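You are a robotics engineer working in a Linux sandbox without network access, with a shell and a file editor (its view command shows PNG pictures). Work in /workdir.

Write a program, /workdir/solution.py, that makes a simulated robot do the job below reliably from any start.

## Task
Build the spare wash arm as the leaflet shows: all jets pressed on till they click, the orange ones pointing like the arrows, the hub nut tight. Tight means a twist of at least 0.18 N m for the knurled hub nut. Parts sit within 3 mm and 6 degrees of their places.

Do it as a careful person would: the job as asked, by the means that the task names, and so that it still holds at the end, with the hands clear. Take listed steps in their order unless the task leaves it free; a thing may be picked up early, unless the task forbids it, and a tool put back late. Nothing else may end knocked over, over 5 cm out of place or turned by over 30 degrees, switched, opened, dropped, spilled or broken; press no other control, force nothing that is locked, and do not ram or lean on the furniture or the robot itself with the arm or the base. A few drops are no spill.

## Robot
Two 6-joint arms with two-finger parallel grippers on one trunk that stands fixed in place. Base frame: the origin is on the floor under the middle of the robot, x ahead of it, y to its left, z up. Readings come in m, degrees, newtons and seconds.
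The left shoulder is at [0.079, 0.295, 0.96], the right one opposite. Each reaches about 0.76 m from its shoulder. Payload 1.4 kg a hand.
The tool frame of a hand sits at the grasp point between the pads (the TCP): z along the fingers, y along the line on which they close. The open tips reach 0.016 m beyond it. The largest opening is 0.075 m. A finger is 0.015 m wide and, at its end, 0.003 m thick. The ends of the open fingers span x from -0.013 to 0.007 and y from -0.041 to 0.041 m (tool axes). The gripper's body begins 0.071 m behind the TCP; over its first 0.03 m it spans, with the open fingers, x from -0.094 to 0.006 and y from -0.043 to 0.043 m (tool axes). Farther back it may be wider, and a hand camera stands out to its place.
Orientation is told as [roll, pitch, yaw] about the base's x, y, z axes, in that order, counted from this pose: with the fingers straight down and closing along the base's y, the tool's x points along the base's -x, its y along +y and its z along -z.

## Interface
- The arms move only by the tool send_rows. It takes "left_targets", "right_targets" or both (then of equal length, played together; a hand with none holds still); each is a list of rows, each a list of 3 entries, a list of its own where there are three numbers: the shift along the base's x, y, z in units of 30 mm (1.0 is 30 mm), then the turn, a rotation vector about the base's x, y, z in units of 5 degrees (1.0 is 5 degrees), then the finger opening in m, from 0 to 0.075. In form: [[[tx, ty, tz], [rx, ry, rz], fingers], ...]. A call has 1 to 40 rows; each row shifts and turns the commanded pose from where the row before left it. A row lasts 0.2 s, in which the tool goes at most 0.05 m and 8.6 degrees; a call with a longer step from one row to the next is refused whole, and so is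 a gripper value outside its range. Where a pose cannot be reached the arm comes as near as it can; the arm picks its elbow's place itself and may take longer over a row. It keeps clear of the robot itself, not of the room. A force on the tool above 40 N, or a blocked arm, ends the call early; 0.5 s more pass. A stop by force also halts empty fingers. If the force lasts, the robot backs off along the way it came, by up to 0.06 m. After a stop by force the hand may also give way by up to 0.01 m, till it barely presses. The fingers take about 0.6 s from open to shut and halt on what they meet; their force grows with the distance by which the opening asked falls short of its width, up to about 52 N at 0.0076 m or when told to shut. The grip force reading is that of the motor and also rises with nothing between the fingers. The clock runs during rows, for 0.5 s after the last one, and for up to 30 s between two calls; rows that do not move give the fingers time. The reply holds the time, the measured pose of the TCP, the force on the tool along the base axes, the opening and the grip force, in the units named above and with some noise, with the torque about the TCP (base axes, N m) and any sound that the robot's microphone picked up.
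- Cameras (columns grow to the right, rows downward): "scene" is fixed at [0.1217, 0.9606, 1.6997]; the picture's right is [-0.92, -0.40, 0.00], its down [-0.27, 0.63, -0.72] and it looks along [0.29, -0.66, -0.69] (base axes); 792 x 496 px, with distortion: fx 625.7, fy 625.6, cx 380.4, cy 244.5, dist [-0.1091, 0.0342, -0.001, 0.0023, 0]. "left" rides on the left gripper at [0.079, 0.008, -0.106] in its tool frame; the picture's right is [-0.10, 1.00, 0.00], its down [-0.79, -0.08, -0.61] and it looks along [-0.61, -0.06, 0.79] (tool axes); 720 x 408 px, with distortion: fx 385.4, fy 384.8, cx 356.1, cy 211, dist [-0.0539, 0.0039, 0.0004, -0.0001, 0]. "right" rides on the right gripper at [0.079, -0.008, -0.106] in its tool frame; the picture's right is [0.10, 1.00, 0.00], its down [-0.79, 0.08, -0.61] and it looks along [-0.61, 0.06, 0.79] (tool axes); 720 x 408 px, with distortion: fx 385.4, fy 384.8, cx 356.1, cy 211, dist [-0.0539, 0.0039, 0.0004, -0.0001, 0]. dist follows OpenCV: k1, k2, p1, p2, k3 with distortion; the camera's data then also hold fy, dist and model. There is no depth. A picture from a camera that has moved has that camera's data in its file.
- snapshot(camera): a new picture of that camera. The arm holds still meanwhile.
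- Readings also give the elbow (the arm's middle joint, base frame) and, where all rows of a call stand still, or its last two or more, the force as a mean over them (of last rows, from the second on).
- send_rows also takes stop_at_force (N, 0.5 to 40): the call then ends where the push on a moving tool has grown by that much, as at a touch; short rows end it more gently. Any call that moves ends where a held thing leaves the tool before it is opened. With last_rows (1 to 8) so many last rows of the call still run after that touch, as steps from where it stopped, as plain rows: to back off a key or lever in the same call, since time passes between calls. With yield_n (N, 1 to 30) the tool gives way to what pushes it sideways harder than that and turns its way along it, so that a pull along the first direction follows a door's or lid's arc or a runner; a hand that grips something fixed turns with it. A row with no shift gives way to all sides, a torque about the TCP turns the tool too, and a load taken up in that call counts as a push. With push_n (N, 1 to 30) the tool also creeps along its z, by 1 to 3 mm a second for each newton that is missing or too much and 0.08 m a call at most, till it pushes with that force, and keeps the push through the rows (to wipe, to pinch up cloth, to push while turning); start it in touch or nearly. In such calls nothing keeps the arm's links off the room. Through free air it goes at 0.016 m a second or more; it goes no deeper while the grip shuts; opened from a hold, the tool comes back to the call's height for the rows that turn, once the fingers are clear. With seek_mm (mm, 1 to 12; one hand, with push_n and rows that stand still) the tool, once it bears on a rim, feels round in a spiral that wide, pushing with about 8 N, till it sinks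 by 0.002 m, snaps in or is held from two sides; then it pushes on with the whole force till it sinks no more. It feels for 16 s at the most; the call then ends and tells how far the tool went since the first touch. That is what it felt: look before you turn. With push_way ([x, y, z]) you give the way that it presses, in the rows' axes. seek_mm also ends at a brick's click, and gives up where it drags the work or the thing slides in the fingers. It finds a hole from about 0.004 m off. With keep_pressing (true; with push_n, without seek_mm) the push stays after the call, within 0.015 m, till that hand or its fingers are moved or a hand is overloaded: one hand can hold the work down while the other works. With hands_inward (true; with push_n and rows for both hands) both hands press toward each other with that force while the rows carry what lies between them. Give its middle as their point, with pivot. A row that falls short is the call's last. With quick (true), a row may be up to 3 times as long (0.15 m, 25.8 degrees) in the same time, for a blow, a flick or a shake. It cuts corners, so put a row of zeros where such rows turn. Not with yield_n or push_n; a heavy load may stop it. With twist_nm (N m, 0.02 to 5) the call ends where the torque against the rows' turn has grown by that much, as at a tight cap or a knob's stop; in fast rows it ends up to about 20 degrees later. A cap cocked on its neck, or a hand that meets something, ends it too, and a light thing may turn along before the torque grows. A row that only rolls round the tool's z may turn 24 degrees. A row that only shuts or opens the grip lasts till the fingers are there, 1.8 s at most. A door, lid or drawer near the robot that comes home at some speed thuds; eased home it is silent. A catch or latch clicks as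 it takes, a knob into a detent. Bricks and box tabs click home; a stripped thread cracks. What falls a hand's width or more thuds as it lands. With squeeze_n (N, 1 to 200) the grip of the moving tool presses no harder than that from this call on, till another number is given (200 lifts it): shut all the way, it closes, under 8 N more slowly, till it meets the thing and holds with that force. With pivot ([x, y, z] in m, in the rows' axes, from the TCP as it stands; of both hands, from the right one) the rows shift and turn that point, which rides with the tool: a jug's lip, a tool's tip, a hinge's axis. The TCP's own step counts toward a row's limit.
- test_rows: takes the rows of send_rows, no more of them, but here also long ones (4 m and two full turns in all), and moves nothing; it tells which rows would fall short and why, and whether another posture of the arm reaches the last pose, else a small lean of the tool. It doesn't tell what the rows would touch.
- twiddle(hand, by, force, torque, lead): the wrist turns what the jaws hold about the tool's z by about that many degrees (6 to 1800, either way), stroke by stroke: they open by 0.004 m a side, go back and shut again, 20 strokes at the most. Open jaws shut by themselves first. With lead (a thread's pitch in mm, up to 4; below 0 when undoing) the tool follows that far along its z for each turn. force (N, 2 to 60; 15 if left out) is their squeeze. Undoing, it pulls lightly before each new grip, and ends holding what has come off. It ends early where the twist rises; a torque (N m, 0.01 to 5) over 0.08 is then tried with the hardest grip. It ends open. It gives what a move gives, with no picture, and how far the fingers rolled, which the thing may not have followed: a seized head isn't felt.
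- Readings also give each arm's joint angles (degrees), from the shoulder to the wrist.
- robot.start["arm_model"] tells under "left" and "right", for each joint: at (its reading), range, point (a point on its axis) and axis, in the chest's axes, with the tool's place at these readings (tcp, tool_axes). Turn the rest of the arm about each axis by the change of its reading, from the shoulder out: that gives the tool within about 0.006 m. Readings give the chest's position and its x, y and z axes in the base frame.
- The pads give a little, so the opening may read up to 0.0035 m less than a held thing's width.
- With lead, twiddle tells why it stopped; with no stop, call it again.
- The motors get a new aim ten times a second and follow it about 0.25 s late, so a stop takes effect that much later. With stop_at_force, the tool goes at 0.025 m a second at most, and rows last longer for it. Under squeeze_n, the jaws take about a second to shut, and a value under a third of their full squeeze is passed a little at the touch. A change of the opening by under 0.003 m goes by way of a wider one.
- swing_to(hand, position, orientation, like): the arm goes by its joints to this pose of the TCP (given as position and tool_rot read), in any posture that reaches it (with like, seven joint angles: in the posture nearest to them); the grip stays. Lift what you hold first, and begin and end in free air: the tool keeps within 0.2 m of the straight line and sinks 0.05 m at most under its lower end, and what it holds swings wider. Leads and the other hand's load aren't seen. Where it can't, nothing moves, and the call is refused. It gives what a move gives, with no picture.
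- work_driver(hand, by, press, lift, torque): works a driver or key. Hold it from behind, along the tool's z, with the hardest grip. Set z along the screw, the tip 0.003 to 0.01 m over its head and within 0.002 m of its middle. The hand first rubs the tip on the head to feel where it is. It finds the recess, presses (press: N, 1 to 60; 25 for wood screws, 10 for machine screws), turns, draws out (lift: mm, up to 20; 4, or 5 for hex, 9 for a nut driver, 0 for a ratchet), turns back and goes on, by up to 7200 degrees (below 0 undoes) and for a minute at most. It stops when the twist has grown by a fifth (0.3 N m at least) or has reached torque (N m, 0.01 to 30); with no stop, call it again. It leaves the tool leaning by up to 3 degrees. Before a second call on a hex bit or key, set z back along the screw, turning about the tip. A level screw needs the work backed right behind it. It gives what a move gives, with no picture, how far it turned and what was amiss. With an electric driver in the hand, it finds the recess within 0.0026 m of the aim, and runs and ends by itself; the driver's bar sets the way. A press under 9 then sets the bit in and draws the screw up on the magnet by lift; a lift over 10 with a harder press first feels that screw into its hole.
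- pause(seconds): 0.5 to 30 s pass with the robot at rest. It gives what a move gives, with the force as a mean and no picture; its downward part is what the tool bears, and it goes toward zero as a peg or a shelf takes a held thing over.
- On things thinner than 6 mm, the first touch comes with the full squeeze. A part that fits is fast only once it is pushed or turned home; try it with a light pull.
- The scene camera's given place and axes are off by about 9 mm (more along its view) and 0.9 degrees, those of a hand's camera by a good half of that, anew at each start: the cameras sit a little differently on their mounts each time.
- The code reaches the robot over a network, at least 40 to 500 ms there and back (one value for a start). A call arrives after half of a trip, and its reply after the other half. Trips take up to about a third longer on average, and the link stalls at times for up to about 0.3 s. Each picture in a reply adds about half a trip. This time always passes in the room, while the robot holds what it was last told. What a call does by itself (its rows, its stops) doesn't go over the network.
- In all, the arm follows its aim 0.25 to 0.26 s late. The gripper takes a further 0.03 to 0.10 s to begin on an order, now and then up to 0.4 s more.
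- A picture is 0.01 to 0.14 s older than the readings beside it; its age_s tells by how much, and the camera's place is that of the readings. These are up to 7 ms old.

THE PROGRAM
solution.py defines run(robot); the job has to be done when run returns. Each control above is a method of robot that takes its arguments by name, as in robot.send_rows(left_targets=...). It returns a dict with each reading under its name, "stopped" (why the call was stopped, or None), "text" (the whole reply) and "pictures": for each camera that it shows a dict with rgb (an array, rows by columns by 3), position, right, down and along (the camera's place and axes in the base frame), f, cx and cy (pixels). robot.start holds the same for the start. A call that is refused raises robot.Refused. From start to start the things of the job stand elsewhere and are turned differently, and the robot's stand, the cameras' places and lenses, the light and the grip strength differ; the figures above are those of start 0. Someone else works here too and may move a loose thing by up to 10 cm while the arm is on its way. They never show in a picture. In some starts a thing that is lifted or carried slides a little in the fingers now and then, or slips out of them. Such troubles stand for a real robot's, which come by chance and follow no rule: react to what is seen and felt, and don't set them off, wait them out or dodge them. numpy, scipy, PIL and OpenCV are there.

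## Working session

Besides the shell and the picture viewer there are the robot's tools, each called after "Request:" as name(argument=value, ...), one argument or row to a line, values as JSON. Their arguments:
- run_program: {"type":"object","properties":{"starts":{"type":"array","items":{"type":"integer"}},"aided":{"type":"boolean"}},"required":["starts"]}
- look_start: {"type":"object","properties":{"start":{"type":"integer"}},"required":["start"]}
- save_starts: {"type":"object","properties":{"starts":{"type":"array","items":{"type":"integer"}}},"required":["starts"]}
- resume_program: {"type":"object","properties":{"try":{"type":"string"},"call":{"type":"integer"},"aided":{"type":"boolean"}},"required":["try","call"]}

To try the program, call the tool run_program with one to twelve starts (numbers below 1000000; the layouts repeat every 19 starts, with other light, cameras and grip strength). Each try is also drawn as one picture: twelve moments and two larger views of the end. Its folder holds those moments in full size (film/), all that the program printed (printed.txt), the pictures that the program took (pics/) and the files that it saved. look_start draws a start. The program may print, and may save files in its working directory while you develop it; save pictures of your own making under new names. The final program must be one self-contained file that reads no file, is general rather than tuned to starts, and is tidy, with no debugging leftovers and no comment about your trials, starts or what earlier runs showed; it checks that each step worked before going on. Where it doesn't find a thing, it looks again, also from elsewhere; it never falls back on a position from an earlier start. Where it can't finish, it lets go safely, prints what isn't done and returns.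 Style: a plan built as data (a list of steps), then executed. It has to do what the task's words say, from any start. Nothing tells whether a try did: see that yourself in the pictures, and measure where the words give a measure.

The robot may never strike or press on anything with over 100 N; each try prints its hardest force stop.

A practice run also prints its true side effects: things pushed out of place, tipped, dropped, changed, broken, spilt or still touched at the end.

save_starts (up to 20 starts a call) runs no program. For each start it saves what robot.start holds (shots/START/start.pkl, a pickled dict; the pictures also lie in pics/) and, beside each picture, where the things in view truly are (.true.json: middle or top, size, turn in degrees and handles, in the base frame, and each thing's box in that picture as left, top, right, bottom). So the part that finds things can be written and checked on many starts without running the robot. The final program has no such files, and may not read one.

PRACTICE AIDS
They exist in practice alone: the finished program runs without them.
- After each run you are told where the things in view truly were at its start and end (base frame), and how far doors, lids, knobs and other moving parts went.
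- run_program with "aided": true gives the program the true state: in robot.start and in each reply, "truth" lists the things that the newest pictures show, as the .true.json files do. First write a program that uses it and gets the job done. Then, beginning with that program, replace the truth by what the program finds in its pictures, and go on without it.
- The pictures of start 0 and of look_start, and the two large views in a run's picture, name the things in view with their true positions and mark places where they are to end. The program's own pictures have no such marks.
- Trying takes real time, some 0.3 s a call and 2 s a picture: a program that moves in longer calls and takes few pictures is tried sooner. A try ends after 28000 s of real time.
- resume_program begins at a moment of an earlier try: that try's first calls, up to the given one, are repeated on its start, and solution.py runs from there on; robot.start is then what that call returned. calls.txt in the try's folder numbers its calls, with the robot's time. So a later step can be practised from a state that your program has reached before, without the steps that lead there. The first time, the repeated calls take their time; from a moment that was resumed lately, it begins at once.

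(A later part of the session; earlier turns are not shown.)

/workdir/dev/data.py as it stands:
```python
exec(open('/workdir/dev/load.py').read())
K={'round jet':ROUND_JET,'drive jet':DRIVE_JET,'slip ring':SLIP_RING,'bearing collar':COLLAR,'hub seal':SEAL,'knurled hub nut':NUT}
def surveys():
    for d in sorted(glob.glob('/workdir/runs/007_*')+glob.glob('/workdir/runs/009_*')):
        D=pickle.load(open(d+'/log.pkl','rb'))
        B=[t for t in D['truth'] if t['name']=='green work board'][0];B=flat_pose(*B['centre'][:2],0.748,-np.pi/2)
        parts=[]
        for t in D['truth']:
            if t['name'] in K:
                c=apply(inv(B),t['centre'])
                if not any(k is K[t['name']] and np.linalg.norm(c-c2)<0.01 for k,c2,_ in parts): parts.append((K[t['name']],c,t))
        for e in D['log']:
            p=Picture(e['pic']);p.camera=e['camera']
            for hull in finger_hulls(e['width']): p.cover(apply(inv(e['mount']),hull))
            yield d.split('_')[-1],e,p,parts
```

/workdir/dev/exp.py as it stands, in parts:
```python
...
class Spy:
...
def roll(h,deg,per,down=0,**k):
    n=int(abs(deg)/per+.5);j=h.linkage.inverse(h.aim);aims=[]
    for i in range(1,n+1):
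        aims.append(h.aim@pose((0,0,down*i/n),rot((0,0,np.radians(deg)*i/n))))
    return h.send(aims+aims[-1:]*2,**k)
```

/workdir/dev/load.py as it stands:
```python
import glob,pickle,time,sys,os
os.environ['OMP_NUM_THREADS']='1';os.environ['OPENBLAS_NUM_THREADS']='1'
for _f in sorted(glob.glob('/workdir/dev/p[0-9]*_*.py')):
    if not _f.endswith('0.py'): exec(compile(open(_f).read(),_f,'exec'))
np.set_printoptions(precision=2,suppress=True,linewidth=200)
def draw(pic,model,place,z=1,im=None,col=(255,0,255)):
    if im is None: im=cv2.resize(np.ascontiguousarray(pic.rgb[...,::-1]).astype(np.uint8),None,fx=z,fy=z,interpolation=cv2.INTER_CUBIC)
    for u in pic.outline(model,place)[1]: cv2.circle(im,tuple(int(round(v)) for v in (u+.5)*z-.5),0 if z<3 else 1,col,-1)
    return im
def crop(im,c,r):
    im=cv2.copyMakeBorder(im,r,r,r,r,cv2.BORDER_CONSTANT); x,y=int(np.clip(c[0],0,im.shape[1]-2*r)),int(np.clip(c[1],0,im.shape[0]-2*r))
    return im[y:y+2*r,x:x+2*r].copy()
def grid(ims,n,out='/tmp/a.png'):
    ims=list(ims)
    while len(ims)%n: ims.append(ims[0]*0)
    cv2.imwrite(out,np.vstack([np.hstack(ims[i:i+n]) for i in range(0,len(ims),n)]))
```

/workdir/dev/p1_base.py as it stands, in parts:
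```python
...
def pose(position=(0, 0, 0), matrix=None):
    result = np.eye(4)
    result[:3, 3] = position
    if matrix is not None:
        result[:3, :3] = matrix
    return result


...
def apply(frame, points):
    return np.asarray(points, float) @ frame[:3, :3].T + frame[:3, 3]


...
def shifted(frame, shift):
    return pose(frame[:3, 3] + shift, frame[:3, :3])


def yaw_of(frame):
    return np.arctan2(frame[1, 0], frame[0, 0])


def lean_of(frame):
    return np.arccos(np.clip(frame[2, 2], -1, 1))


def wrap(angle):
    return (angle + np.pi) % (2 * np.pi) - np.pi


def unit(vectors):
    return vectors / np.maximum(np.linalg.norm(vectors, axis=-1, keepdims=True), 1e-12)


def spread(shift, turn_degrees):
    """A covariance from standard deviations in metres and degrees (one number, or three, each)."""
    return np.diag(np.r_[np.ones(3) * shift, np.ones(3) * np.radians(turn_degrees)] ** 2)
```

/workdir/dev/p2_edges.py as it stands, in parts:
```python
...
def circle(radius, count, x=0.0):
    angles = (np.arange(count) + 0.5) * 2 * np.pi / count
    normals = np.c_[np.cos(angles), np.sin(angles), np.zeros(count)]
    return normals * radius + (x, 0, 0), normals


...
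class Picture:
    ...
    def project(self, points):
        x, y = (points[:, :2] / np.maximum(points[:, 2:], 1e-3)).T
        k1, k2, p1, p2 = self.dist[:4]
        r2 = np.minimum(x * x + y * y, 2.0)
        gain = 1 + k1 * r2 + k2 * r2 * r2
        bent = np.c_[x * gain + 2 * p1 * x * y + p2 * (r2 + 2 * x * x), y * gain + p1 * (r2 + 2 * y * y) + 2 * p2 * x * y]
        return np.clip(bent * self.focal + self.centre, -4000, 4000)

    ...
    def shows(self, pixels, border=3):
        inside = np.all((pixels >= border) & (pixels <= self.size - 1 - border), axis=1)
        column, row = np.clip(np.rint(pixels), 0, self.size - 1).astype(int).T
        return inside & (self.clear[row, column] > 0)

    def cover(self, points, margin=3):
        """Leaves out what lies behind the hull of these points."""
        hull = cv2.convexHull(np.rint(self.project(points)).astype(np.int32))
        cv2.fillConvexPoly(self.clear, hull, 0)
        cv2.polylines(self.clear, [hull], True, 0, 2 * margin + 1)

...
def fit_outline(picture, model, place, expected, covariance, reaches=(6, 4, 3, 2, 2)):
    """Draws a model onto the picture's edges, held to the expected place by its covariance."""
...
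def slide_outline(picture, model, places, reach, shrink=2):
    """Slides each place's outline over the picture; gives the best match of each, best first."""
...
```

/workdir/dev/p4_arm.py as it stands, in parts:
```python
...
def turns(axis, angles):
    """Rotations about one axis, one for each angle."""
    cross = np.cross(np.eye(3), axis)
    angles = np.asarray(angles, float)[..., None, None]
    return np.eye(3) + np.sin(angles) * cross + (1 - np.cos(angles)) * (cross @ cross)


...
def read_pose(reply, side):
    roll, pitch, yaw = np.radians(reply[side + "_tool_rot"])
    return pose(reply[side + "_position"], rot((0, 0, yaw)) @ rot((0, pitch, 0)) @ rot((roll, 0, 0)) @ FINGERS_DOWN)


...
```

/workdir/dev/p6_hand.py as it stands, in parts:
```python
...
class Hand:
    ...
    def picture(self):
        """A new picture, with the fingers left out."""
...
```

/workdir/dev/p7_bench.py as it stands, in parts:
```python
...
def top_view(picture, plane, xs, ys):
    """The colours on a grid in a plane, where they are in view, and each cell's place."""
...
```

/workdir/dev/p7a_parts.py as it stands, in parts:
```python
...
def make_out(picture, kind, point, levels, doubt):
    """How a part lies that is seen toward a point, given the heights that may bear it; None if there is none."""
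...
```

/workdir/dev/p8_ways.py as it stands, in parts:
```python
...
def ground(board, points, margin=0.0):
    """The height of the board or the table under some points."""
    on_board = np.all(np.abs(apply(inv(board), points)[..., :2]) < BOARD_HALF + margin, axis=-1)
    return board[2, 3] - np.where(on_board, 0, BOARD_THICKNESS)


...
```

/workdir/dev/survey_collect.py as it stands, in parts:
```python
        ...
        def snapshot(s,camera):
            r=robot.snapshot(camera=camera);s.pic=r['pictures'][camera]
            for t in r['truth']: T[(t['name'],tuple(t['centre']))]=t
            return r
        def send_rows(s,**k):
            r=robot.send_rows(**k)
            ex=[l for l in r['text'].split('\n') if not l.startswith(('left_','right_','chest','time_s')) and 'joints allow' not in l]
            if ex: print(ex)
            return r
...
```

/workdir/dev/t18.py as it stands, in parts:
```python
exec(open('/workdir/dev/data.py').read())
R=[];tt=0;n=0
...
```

Request:
resume_program(
  try="012_start6",
  call=180,
  aided=true,
)

```text
start 6: the program ran to its end; ended at 318 s after 27 calls; force stops 0; side effects: sa collar is still touched; sa nut is still touched; picture: runs/013_start6/film.png
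truly, at the start (base frame, m): drive jet middle [0.325, 0.166, 0.756], turned 170.0 degrees; slip ring middle [0.447, 0.217, 0.752], turned 9.0 degrees; bearing collar middle [0.386, 0.316, 0.754], turned -16.0 degrees; hub seal middle [0.375, -0.002, 0.752], turned -90.0 degrees; round jet middle [0.434, 0.011, 0.756], turned -126.0 degrees; round jet middle [0.322, -0.044, 0.756], turned 90.0 degrees; round jet middle [0.325, 0.048, 0.756], turned 1.0 degrees; round jet middle [0.523, -0.22, 0.756], turned 27.0 degrees; drive jet middle [0.335, -0.121, 0.756], turned -64.0 degrees; knurled hub nut middle [0.375, -0.07, 0.756], turned -90.0 degrees; green work board middle [0.48, 0.05, 0.744], turned -90.0 degrees; spare wash arm middle [0.515, 0.05, 0.778], turned -90.0 degrees
truly, at the end (base frame, m): drive jet middle [0.554, 0.205, 0.756], turned 179.0 degrees; slip ring middle [0.502, 0.135, 0.769], turned 0.0 degrees; bearing collar middle [0.502, 0.135, 0.779], turned -47.0 degrees; hub seal middle [0.502, 0.135, 0.789], turned -78.0 degrees; round jet middle [0.434, 0.011, 0.756], turned -126.0 degrees; round jet middle [0.322, -0.044, 0.756], turned 90.0 degrees; round jet middle [0.325, 0.048, 0.756], turned 1.0 degrees; round jet middle [0.523, -0.22, 0.756], turned 27.0 degrees; drive jet middle [0.335, -0.121, 0.756], turned -64.0 degrees; knurled hub nut middle [0.502, 0.135, 0.807], turned 83.0 degrees; spare wash arm middle [0.502, 0.135, 0.778], turned -98.0 degrees; green work board middle [0.48, 0.05, 0.744], turned -90.0 degrees; leaflet middle [0.827, 0.155, 0.873], turned -78.0 degrees
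(69.4, [0.5044, 0.13, 0.8194], [-0.3, 0.2, 0.8], -0.01, None, [])
    [([0.504, 0.134, 0.809], -68.0, 0), ([0.504, 0.134, 0.778], -90.0, 0)]
0 (-69.4, [0.5006, 0.1307, 0.8175], [-1.7, 1.0, 13.3], 0.07, None, [])
    [([0.503, 0.134, 0.808], 143.0, 1), ([0.504, 0.134, 0.778], -90.0, 0)]
1 (17.0, [0.4961, 0.1314, 0.8015], [0.3, 0.2, -0.3], -0.03, 'stopped in row 12 (left hand): the torque grew by the amount asked; the commanded pose is now the measured one', ['stopped in row 12 (left hand): the torque grew by the amount asked; the commanded pose is now the measured one'])
    [([0.502, 0.136, 0.808], 99.0, 0), ([0.502, 0.136, 0.778], -93.0, 0)]
16.8 -0.1 0.07 None [] | 15.9 2.3 0.09 None [] | 14.4 0.4 0.07 None [] | 12.5 0.4 0.04 None [] |     [([0.502, 0.135, 0.807], 94.0, 0), ([0.503, 0.135, 0.778], -96.0, 0)]
11.7 2.4 0.11 None [] | 10.5 1.5 0.09 None [] | 9.1 2.8 0.11 None [] | 7.8 2.5 0.16 None [] |     [([0.502, 0.135, 0.807], 89.0, 0), ([0.502, 0.135, 0.778], -98.0, 0)]
6.4 2.0 0.14 None [] | 5.1 1.7 0.06 None [] | 3.7 1.5 0.13 None [] | 2.2 2.8 0.13 None [] |     [([0.502, 0.135, 0.807], 83.0, 0), ([0.502, 0.135, 0.778], -98.0, 0)]
```

```bash
cd /workdir/dev; cat > ../solution.py <<'E'
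exec(open('/workdir/dev/exp.py').read())
def run(robot):
    spy=Spy(robot);spy.quiet=True;r=robot.start
    def send(n,deg=0,down=0,op=0.0,**k):
        nonlocal r
        z=read_pose(r,'left')[:3,2]
        r=spy.send_rows(left_targets=[[(z*down/0.03/n).tolist(),(z*deg/5/n).tolist(),op]]*n,**k)
        ex=[l[:30] for l in r['text'].split('\n') if l and not l.startswith(('left_','right_','chest','time_s','truth','stopped')) and 'joints allow' not in l]
        return (r['left_joint angles'][-1],r['left_position'],r['left_ft_force'][2],r['left_wrist_torque'][2],bool(r['stopped']),ex)
    def tr():
        T=spy.snapshot(camera='left')['truth'];print([(t['centre'],t['yaw']) for t in T if 'nut' in t['name'] or 'wash arm' in t['name']])
    send(2)
    for i in range(10):
        a=send(5,down=0.028);c=send(30,150,down=0.00125,twist_nm=0.15);print(i,c,end='');tr()
        if c[4]: break
        send(3,down=-0.028);send(3,op=0.052);send(8,-150,op=0.052);send(3,op=0.0)
    send(3,down=0.035)
    for i in range(16):
        c=send(2,2);print(c[0],c[2],c[3],c[5] or '',end=' | ')
        if i%4==3: tr()
E
```

```text
(no output)
```

Request:
resume_program(
  try="012_start6",
  call=180,
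  aided=true,
)

```text
start 6: the program ran to its end; ended at 418 s after 74 calls; force stops 0; side effects: sa nut is still touched; picture: runs/014_start6/film.png
truly, at the start (base frame, m): drive jet middle [0.325, 0.166, 0.756], turned 170.0 degrees; slip ring middle [0.447, 0.217, 0.752], turned 9.0 degrees; bearing collar middle [0.386, 0.316, 0.754], turned -16.0 degrees; hub seal middle [0.375, -0.002, 0.752], turned -90.0 degrees; round jet middle [0.434, 0.011, 0.756], turned -126.0 degrees; round jet middle [0.322, -0.044, 0.756], turned 90.0 degrees; round jet middle [0.325, 0.048, 0.756], turned 1.0 degrees; round jet middle [0.523, -0.22, 0.756], turned 27.0 degrees; drive jet middle [0.335, -0.121, 0.756], turned -64.0 degrees; knurled hub nut middle [0.375, -0.07, 0.756], turned -90.0 degrees; green work board middle [0.48, 0.05, 0.744], turned -90.0 degrees; spare wash arm middle [0.515, 0.05, 0.778], turned -90.0 degrees
truly, at the end (base frame, m): drive jet middle [0.555, 0.205, 0.756], turned 179.0 degrees; slip ring middle [0.497, 0.134, 0.768], turned -11.0 degrees; bearing collar middle [0.497, 0.134, 0.778], turned -29.0 degrees; hub seal middle [0.498, 0.134, 0.788], turned -62.0 degrees; round jet middle [0.434, 0.011, 0.756], turned -126.0 degrees; round jet middle [0.322, -0.044, 0.756], turned 90.0 degrees; round jet middle [0.325, 0.048, 0.756], turned 1.0 degrees; round jet middle [0.523, -0.22, 0.756], turned 27.0 degrees; drive jet middle [0.335, -0.121, 0.756], turned -64.0 degrees; knurled hub nut middle [0.498, 0.133, 0.8], turned -91.0 degrees; spare wash arm middle [0.498, 0.133, 0.778], turned -96.0 degrees; green work board middle [0.48, 0.05, 0.744], turned -90.0 degrees; leaflet middle [0.827, 0.155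, 0.873], turned -78.0 degrees
0 (-69.1, [0.5009, 0.1305, 0.8181], 13.1, 0.04, False, [])[([0.504, 0.134, 0.808], 144.0), ([0.504, 0.134, 0.778], -90.0)]
1 (-69.9, [0.5005, 0.1352, 0.8057], 9.5, 0.06, False, [])[([0.503, 0.135, 0.806], -4.0), ([0.503, 0.135, 0.778], -90.0)]
2 (-69.4, [0.5006, 0.1354, 0.8071], 8.4, 0.05, False, [])[([0.503, 0.135, 0.806], -150.0), ([0.502, 0.135, 0.779], -92.0)]
3 (-69.5, [0.5007, 0.1352, 0.8058], 7.3, 0.06, False, [])[([0.503, 0.135, 0.805], 65.0), ([0.502, 0.135, 0.779], -93.0)]
4 (-69.3, [0.4988, 0.1332, 0.8063], 8.3, -0.01, False, [])[([0.501, 0.134, 0.804], -78.0), ([0.5, 0.134, 0.779], -96.0)]
5 (-69.6, [0.4984, 0.1334, 0.8059], 9.6, 0.04, False, [])[([0.5, 0.133, 0.802], 136.0), ([0.5, 0.133, 0.779], -97.0)]
6 (-69.8, [0.4978, 0.1291, 0.8057], 9.7, 0.05, False, [])[([0.5, 0.131, 0.801], -6.0), ([0.499, 0.131, 0.779], -97.0)]
7 (0.3, [0.493, 0.1307, 0.8042], -0.4, -0.04, True, [])[([0.497, 0.133, 0.8], -77.0), ([0.497, 0.133, 0.778], -96.0)]
-0.1 9.9 0.08  | -1.4 10.0 0.19  | -2.9 10.1 0.22  | -4.1 10.1 0.28  | [([0.497, 0.133, 0.8], -82.0), ([0.497, 0.133, 0.778], -96.0)]
-5.5 10.4 0.32  | -7.2 11.2 0.39  | -9.4 9.1 0.33  | -12.1 12.1 0.26  | [([0.497, 0.133, 0.8], -85.0), ([0.497, 0.133, 0.778], -96.0)]
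-12.8 12.1 0.39  | -13.7 8.9 0.56  | -15.4 11.3 0.56  | -16.9 11.4 0.6  | [([0.497, 0.133, 0.8], -88.0), ([0.497, 0.133, 0.778], -96.0)]
-18.5 9.4 0.66  | -19.6 11.9 0.74  | -20.9 11.3 0.82  | -22.3 10.2 0.94  | [([0.498, 0.133, 0.8], -91.0), ([0.498, 0.133, 0.778], -96.0)]
```

```bash
cd /workdir/dev; python3 - <<'E'
s=open('/workdir/solution.py').read()
s=s[:s.index("    send(2)\n")]+'''    f=lambda t,c:print(t,c[:4],r['left_grip_width'],r['left_finger_force'],r['time_s'])
    f('start',send(2))
    for i in range(2):
        f('press',send(5,down=0.028));f('turn',send(30,150,down=0.00125,twist_nm=0.15))
        f('ease',send(3,down=-0.028));f('open',send(3,op=0.052));f('back',send(8,-150,op=0.052));f('shut',send(3,op=0.0))
'''
open('/workdir/solution.py','w').write(s)
E
```

```text
(no output)
```

Request:
resume_program(
  try="012_start6",
  call=180,
  aided=true,
)

```text
start 6: the program ran to its end; ended at 309 s after 13 calls; force stops 0; side effects: sa nut is still touched; picture: runs/015_start6/film.png
truly, at the start (base frame, m): drive jet middle [0.325, 0.166, 0.756], turned 170.0 degrees; slip ring middle [0.447, 0.217, 0.752], turned 9.0 degrees; bearing collar middle [0.386, 0.316, 0.754], turned -16.0 degrees; hub seal middle [0.375, -0.002, 0.752], turned -90.0 degrees; round jet middle [0.434, 0.011, 0.756], turned -126.0 degrees; round jet middle [0.322, -0.044, 0.756], turned 90.0 degrees; round jet middle [0.325, 0.048, 0.756], turned 1.0 degrees; round jet middle [0.523, -0.22, 0.756], turned 27.0 degrees; drive jet middle [0.335, -0.121, 0.756], turned -64.0 degrees; knurled hub nut middle [0.375, -0.07, 0.756], turned -90.0 degrees; green work board middle [0.48, 0.05, 0.744], turned -90.0 degrees; spare wash arm middle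 [0.515, 0.05, 0.778], turned -90.0 degrees
truly, at the end (base frame, m): drive jet middle [0.554, 0.205, 0.756], turned 179.0 degrees; slip ring middle [0.502, 0.134, 0.768], turned -13.0 degrees; bearing collar middle [0.501, 0.134, 0.778], turned -38.0 degrees; hub seal middle [0.501, 0.134, 0.788], turned -68.0 degrees; round jet middle [0.434, 0.011, 0.756], turned -126.0 degrees; round jet middle [0.322, -0.044, 0.756], turned 90.0 degrees; round jet middle [0.325, 0.048, 0.756], turned 1.0 degrees; round jet middle [0.523, -0.22, 0.756], turned 27.0 degrees; drive jet middle [0.335, -0.121, 0.756], turned -64.0 degrees; knurled hub nut middle [0.501, 0.134, 0.807], turned -3.0 degrees; spare wash arm middle [0.501, 0.134, 0.778], turned -91.0 degrees; green work board middle [0.48, 0.05, 0.744], turned -90.0 degrees; leaflet middle [0.827, 0.155, 0.873], turned -78.0 degrees
start (69.4, [0.5044, 0.13, 0.8194], 0.8, -0.01) 0.0408 52.7 278.7
press (69.4, [0.505, 0.1301, 0.8179], 12.6, -0.04) 0.0408 52.2 280.4
turn (-69.3, [0.5011, 0.1305, 0.8181], 13.4, 0.04) 0.0407 51.9 287.1
ease (-69.6, [0.5008, 0.1313, 0.8197], 1.1, 0.04) 0.0407 52.0 288.5
open (-69.6, [0.501, 0.1318, 0.8196], -0.3, 0.0) 0.0519 0.1 289.8
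back (69.0, [0.5005, 0.1304, 0.8081], -1.0, -0.02) 0.0519 0.0 292.1
shut (69.1, [0.5013, 0.1303, 0.8082], -0.1, -0.04) 0.041 51.9 293.6
press (69.1, [0.5016, 0.1299, 0.8063], 8.5, -0.03) 0.041 51.4 295.3
turn (-69.5, [0.5006, 0.1362, 0.806], 8.5, 0.05) 0.0407 51.6 302.6
ease (-69.9, [0.4996, 0.134, 0.8099], 0.1, 0.06) 0.0407 51.0 304.0
open (-70.2, [0.4997, 0.1335, 0.8096], -0.2, 0.02) 0.0518 0.1 305.3
back (68.9, [0.5003, 0.1293, 0.809], 0.1, -0.03) 0.0518 0.0 307.6
shut (69.2, [0.5003, 0.1293, 0.8078], 0.1, -0.06) 0.0408 52.1 309.1
```

```bash
cd /workdir/dev; cat > t19.py <<'E'
exec(open('/workdir/dev/data.py').read())
ims=[]
for name,e,p,parts in surveys():
    B=e['board'];V=inv(p.camera)@B
    for k,c,t in parts:
        if (t['tilt']>5 or (k is SLIP_RING and name in('start95','start100'))) and p.shows(p.project(apply(V,c+circle(k.radius+.004,8)[0]))).all() and e['tag']=='survey':
            lv=lambda pt,k:np.unique(ground(B,pt+np.vstack([circle(k.radius+0.006,12)[0],[0,0,0]])))
            s=make_out(p,k,apply(B,c),lv,lambda g:spread(0.0007,0.1));u=p.project(apply(V,[c]))[0]
            im=draw(p,partial(part_edges,k),inv(p.camera)@s.place,3) if s else draw(p,board_edges,V,3)
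            im=crop(im,u*3,110);cv2.putText(im,f"{name[5:]} T{t['tilt']} {s and s.stance} {s and round(np.degrees(lean_of(s.place)))} {s and round(s.score,2)}",(2,14),0,0.45,(255,255,255));ims.append(im)
print(len(ims));grid(ims[:32],8)
E
python3 t19.py
```

```text
32
```

View /tmp/a.png

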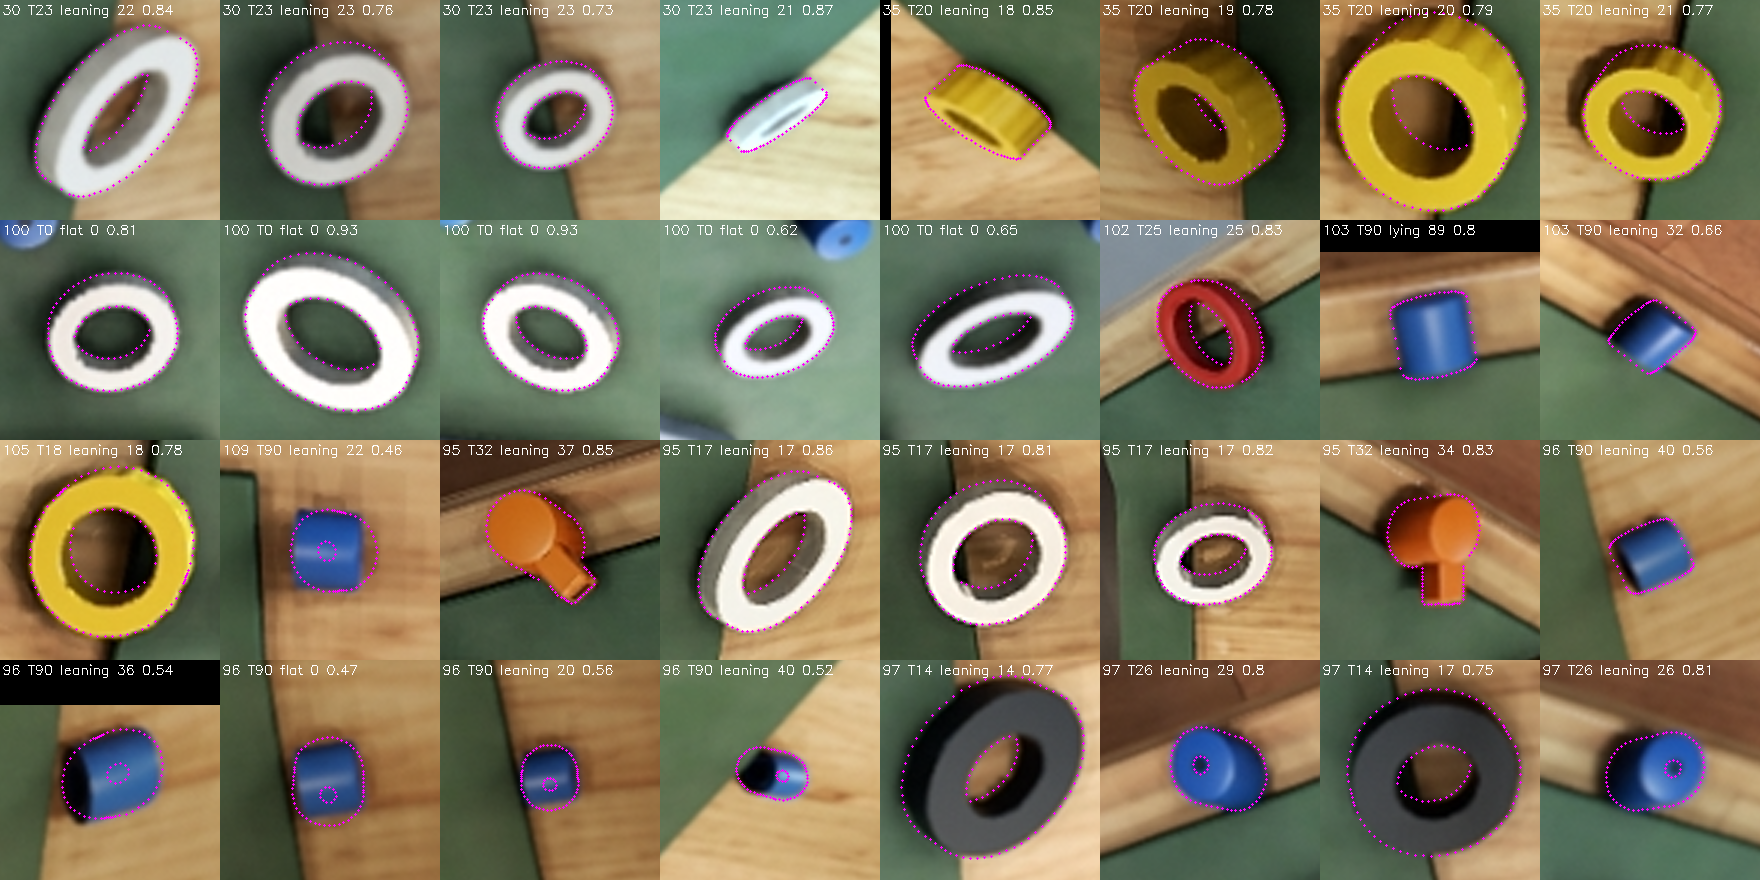

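```bash
cd /workdir/dev; cat > t20.py <<'E'
exec(open('/workdir/dev/data.py').read())
ims=[]
for name,e,p,parts in surveys():
    B=e['board'];V=inv(p.camera)@B
    for k,c,t in parts:
        u=p.project(apply(V,[c]))
        if t['tilt']>60 and p.shows(u,12).all():
            im=crop(p.rgb[...,::-1],u[0],22);im=cv2.resize(255*(im/255)**0.55,None,fx=6,fy=6,interpolation=cv2.INTER_CUBIC).clip(0,255).astype(np.uint8);cv2.putText(im,name[5:]+' '+str(t['yaw']),(2,14),0,0.45,(255,255,255));ims.append(im)
print(len(ims));grid(ims[:14],7)
E
python3 t20.py
```

```text
12
```

View /tmp/a.png

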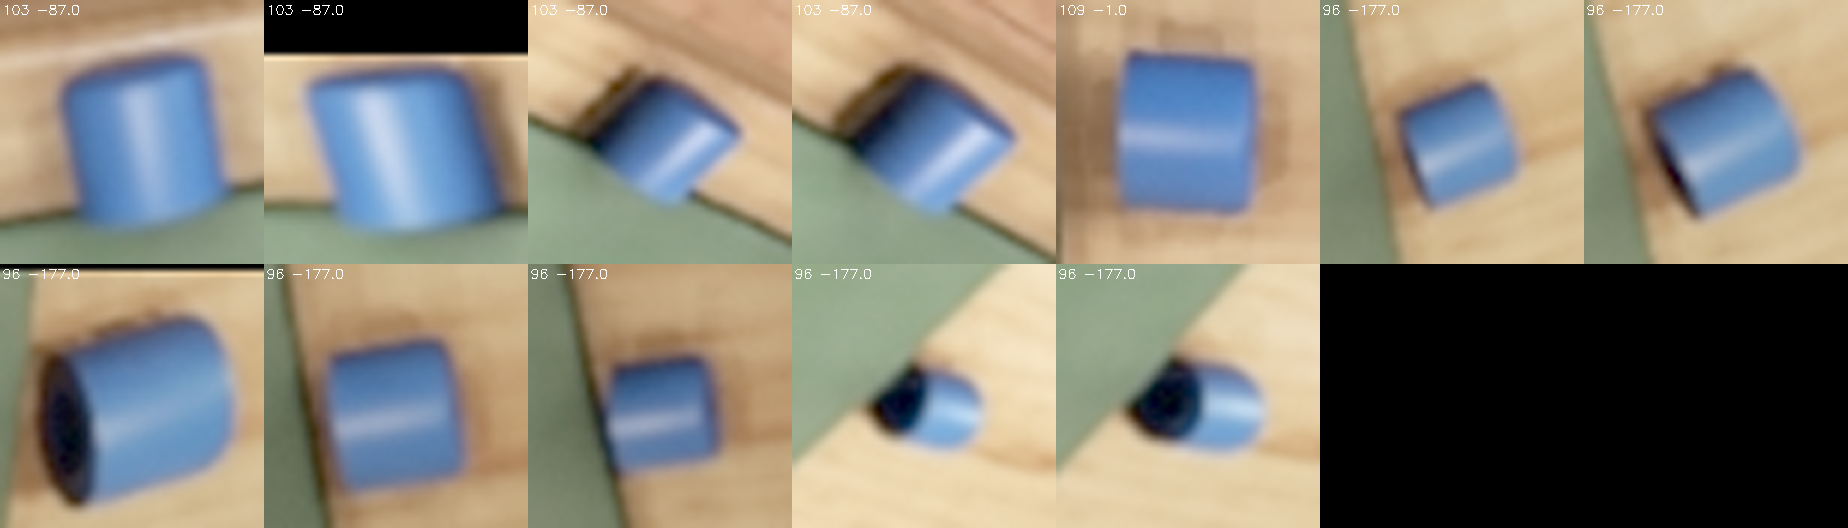

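```bash
cd /workdir/dev; cat > p7a_parts.py <<'E'


# ---------------------------------------------------------------- finding loose parts

# The ranges of log(red / green), log(blue / green) and log(green) within which a colour may be a part's.
SHADES = {
    "blue": ((-2, -0.15), (0.17, 2), (0, 6)), "orange": ((0.15, 1.4), (-3, -0.5), (3.3, 6)),
    "red": ((0.55, 3), (-0.75, 0.3), (0, 6)), "yellow": ((-0.15, 0.25), (-3, -0.48), (4.3, 6)),
    "white": ((-0.15, 0.12), (-0.16, 0.15), (4.95, 6)), "black": ((-0.3, 0.22), (-0.17, 0.3), (0, 5.15)),
}
CELL = 0.002

Sighting = namedtuple("Sighting", "kind stance place score")


def has_shade(colours, tone):
    red, green, blue = np.moveaxis(np.log(np.maximum(colours, 0) + 4), -1, 0)
    return np.all([(low < value) & (value < high) for value, (low, high) in zip((red - green, blue - green, green), SHADES[tone])], axis=0)


def blobs(view, kind):
    """The places in a top view that stand out on nearly all sides like a kind of part, the clearest first."""
    colours, shown, points = view
    radii = np.hypot(*np.mgrid[-17:18, -17:18]) * CELL

    def mean_over(inner, outer):
        kernel = ((radii >= inner) & (radii <= outer)).astype(np.float32)
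        total, share = (cv2.filter2D(layer.astype(np.float32), -1, kernel / kernel.sum(), borderType=cv2.BORDER_CONSTANT)
                        for layer in (colours * shown[..., None], shown))
        return total / np.maximum(share, 0.01)[..., None], share

    mix = TONE_MIX[TONE_NAMES.index(kind.tone)]
    inside, share = mean_over(kind.bore + 0.001 if kind.bore else 0, kind.radius - 0.001)
    patch, patch_share = mean_over(0, 0.004)
    tone = np.where(patch_share > 0.5, patch @ mix, np.nan)
    around = np.sort([np.roll(tone, np.rint(step[:2] / CELL).astype(int), (0, 1)) for step in circle(kind.radius + 0.012, 12)[0]], axis=0)
    counted = np.maximum(np.sum(np.isfinite(around), axis=0) - 3, 0)
    standing_out = inside @ mix - np.take_along_axis(around, counted[None], axis=0)[0] > (12 if kind is not COLLAR else 4)
    likely = standing_out & has_shade(inside, kind.tone) & (share > 0.6)
    contrast = ((inside - mean_over(kind.radius + 0.002, kind.radius + 0.008)[0]) @ mix * likely).astype(np.float32)
    peaks = (contrast > 6) & (contrast == cv2.dilate(contrast, (radii < kind.radius + 0.008).astype(np.uint8)))
    return points[peaks][np.argsort(-contrast[peaks])]


@lru_cache(maxsize=None)
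def stances(kind):
    """The ways that a part may lie: a name, how likely it is, its doubt in degrees, and the turns to try."""
    ways = np.radians(np.arange(0, 360, 30))
    spins = turns(UP, ways if kind is DRIVE_JET else [0])
    free = 12 if kind is DRIVE_JET else 0.1
    leans = [rot(0.42 * np.array([np.cos(way), np.sin(way), 0])) for way in ways[::2]]
    result = [("flat", 1.0, (0.3, 0.3, free), list(spins)), ("leaning", 0.95, (10, 10, free), [a @ b for a in leans for b in spins])]
    if not kind.bore:
        rolls = turns(UP, np.radians([75, 180, -75] if kind is DRIVE_JET else [0]))
        result += [("lying", 0.95, (12, 8 if kind is DRIVE_JET else 1, free),
                    [a @ rot((0, np.pi / 2, 0)) @ b for a in turns(UP, ways) for b in rolls]),
                   ("upturned", 0.9, (0.3, 0.3, free), [rot((np.pi, 0, 0)) @ spin for spin in spins])]
    return result


def half_height(kind, matrix):
    return kind.radius * np.sin(lean_of(matrix)) + kind.height / 2 * abs(matrix[2, 2])


def middle_of(kind, place):
    return apply(place, UP * kind.height / 2)


def looks_right(picture, kind, place):
    """How well the colours agree with a part at a place (in the camera's axes), from 0 to 1."""
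    def colours_on(radius, height):
        pixels = picture.project(apply(place, circle(radius, 16)[0] + UP * height))
        pixels = pixels[picture.shows(pixels)]
        return picture.colours(pixels) if len(pixels) >= 9 else np.zeros((1, 3))

    rise = unit(inv(place)[:3, 3] - UP * kind.height / 2)[2]
    end = kind.height * (rise > 0)
    if kind.bore:
        face = has_shade(colours_on((kind.radius + kind.bore) / 2, end), kind.tone).mean()
        return float(face > 0.6)
    if has_shade(colours_on(0.006, kind.height / 2), kind.tone).mean() < 0.35:
        return 0.0
    socket = np.median(colours_on(0.0038, end).max(axis=1)) < 0.62 * np.median(colours_on(0.0075, end).max(axis=1))
    return 0.97 if abs(rise) < 0.3 else 1.0 if socket == (rise < 0) else 0.8


def rests_right(kind, stance, place, height_at):
    """How well the ground bears a part that lies so, from 0 to 1."""
    middle = middle_of(kind, place)
    under = height_at(middle + circle(kind.radius * (1.1 if stance == "leaning" else 0.7), 12)[0])
    if stance == "leaning":
        return 1.0 if np.ptp(under) > 0.003 and lean_of(place) > 0.12 else 0.75
    level = middle[2] - half_height(kind, place)
    return 1.0 if under.max() < level + 0.003 and height_at(middle, 0.003) > level - 0.003 else 0.75


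def make_out(picture, kind, point, height_at):
    """How a part lies that is seen toward a point; None if there is none."""
    eye, view, model = picture.camera[:3, 3], inv(picture.camera), partial(part_edges, kind)
    pixels_per_metre = picture.focal[0] / apply(view, point)[2]
    levels = np.unique(height_at(point + circle(kind.radius + 0.01, 12)[0]))
    best = Sighting(kind, None, None, 0.0)
    for stance, liking, turn_doubt, matrices in stances(kind):
        if best.score > 0.86 or (stance == "leaning" and len(levels) == 1 and best.score > 0.6):
            continue
        for level in levels[:1] if stance == "leaning" else levels:
            middles = [eye + (point - eye) * (level + half_height(kind, matrix) - eye[2]) / (point[2] - eye[2]) for matrix in matrices]
            guesses = [view @ pose(middle - matrix[:, 2] * kind.height / 2, matrix) for middle, matrix in zip(middles, matrices)]
            slid = slide_outline(picture, model, guesses, 0.011 * pixels_per_metre, 1 if pixels_per_metre < 1700 else 2)
            for start, guess in slid[:4 if stance == "lying" else 2]:
                axes = np.kron(np.eye(2), (picture.camera @ guess)[:3, :3].T)
                covariance = axes @ spread((0.008, 0.008, 0.003 if stance == "leaning" else 0.0007), 0) @ axes.T
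                fit = fit_outline(picture, model, start, guess, covariance + spread(0, turn_doubt), (5, 3, 2, 2))
                place, seen = picture.camera @ fit.place, fit.count / len(model(inv(fit.place)[:3, 3]))
                score = liking * fit.support * min(0.3 + seen, 1) / (1 + (fit.strain / 5) ** 4)
                if score > best.score:
                    score *= looks_right(picture, kind, fit.place) * rests_right(kind, stance, place, height_at)
                    best = max(best, Sighting(kind, stance, place, score), key=lambda sighting: sighting.score)
    return best if best.score > 0.45 else None
E
cat > t18.py <<'E'
exec(open('/workdir/dev/data.py').read())
R=[];tt=0;n=0;ims=[]
for name,e,p,parts in surveys():
    n+=1
    if len(sys.argv)>1 and name not in sys.argv[1:]: continue
    B=e['board'];Wa=e['wash'];t0=time.time()
    def height_at(points,margin=0.0):
        x,y=np.abs(apply(inv(Wa),points)[...,:2]).T
        return np.where((x<0.2+margin)&(y<0.033-0.09*x+margin),B[2,3]+DECK,ground(B,points,margin))
    V0=inv(p.camera)@Wa
    p.cover(apply(V0,np.vstack([np.c_[WASH_CORNERS,np.full(6,z)] for z in(0,DECK)])),1)
    p.cover(apply(V0,np.vstack([circle(HUB_RADIUS,12)[0]+UP*z for z in(0,HUB_TOP)])),1)
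    view=top_view(p,shifted(B,UP*0.008),np.arange(-0.5,0.5,CELL),np.arange(-0.25,0.21,CELL))
    S=[];nb=0
    for k in K.values():
        for pt in blobs(view,k)[:6]:
            nb+=1;s=make_out(p,k,pt,height_at)
            if s: S.append(s)
    tt+=time.time()-t0
    V=inv(p.camera)@B;used=set()
    def shot(k,place,px,txt):
        im=crop(draw(p,partial(part_edges,k),inv(p.camera)@place,2),px*2,80);cv2.putText(im,txt,(2,12),0,0.38,(255,255,255));ims.append(im)
    for s in S:
        c=apply(inv(B),middle_of(s.kind,s.place)+(s.place[:3,0]*0.0055 if s.kind is DRIVE_JET else 0))
        d,i=min((np.linalg.norm(c-c2),i) for i,(k,c2,t) in enumerate(parts) if k is s.kind);t=parts[i][2]
        px=p.project(apply(inv(p.camera),[middle_of(s.kind,s.place)]))[0]
        if d<0.015:
            used.add(i);want='flat' if t['tilt']<5 else 'leaning' if t['tilt']<60 else 'lying'
            dy=np.degrees(wrap(yaw_of(inv(B)@s.place)-np.radians(t['yaw']))) if s.kind is DRIVE_JET else 0
            R.append(('ok' if want==s.stance and abs(dy)<15 else 'stance',s.kind.name,s.score,d,dy))
            if R[-1][0]!='ok' or d>0.005: shot(s.kind,s.place,px,f'{name[5:]} {want[:3]}>{s.stance[:3]} {s.score:.2f} d{d*1e3:.0f} y{dy:.0f}')
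        else: R.append(('false',s.kind.name,s.score,d,0));shot(s.kind,s.place,px,f'{name[5:]} F {s.kind.name[:5]} {s.stance[:3]} {s.score:.2f}')
    for i,(k,c,t) in enumerate(parts):
        u=p.project(apply(V,c+circle(k.radius,8)[0]))
        if i not in used and p.shows(u).all(): R.append(('miss',k.name,0,0,0));shot(k,B@pose(c-UP*k.height/2),u.mean(0),f'{name[5:]} MISS')
    R.append(('nb','nb',nb,0,0))
for k in K.values():
    r=[x for x in R if x[1]==k.name];ok=np.array([x[2:] for x in r if x[0]=='ok'])
    print(k.name,{w:sum(x[0]==w for x in r) for w in('ok','stance','false','miss')},'score',np.percentile(ok[:,0],[0,5,50]),'d',np.percentile(ok[:,1],[50,95,100])*1e3,'yaw',ok[:,2].std().round(1))
nb=[x[2] for x in R if x[0]=='nb'];print(tt/len(nb),np.mean(nb),len(ims));grid(ims[:60],12)
E
time python3 t18.py
```

```text
round jet {'ok': 242, 'stance': 12, 'false': 2, 'miss': 2} score [0.54 0.72 0.88] d [0.75 1.89 3.74] yaw 0.0
drive jet {'ok': 123, 'stance': 7, 'false': 27, 'miss': 0} score [0.63 0.77 0.9 ] d [0.7  1.73 3.06] yaw 2.1
slip ring {'ok': 66, 'stance': 1, 'false': 9, 'miss': 2} score [0.52 0.6  0.82] d [0.72 2.61 5.8 ] yaw 0.0
bearing collar {'ok': 62, 'stance': 1, 'false': 8, 'miss': 0} score [0.5  0.57 0.76] d [0.92 2.67 7.99] yaw 0.0
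hub seal {'ok': 59, 'stance': 1, 'false': 0, 'miss': 0} score [0.65 0.68 0.79] d [0.88 2.71 5.65] yaw 0.0
hub nut {'ok': 59, 'stance': 2, 'false': 0, 'miss': 0} score [0.74 0.79 0.9 ] d [0.79 2.24 3.58] yaw 0.0
3.491667805115382 11.116666666666667 77
real	7m1.781s
user	6m58.940s
sys	0m3.132s
```

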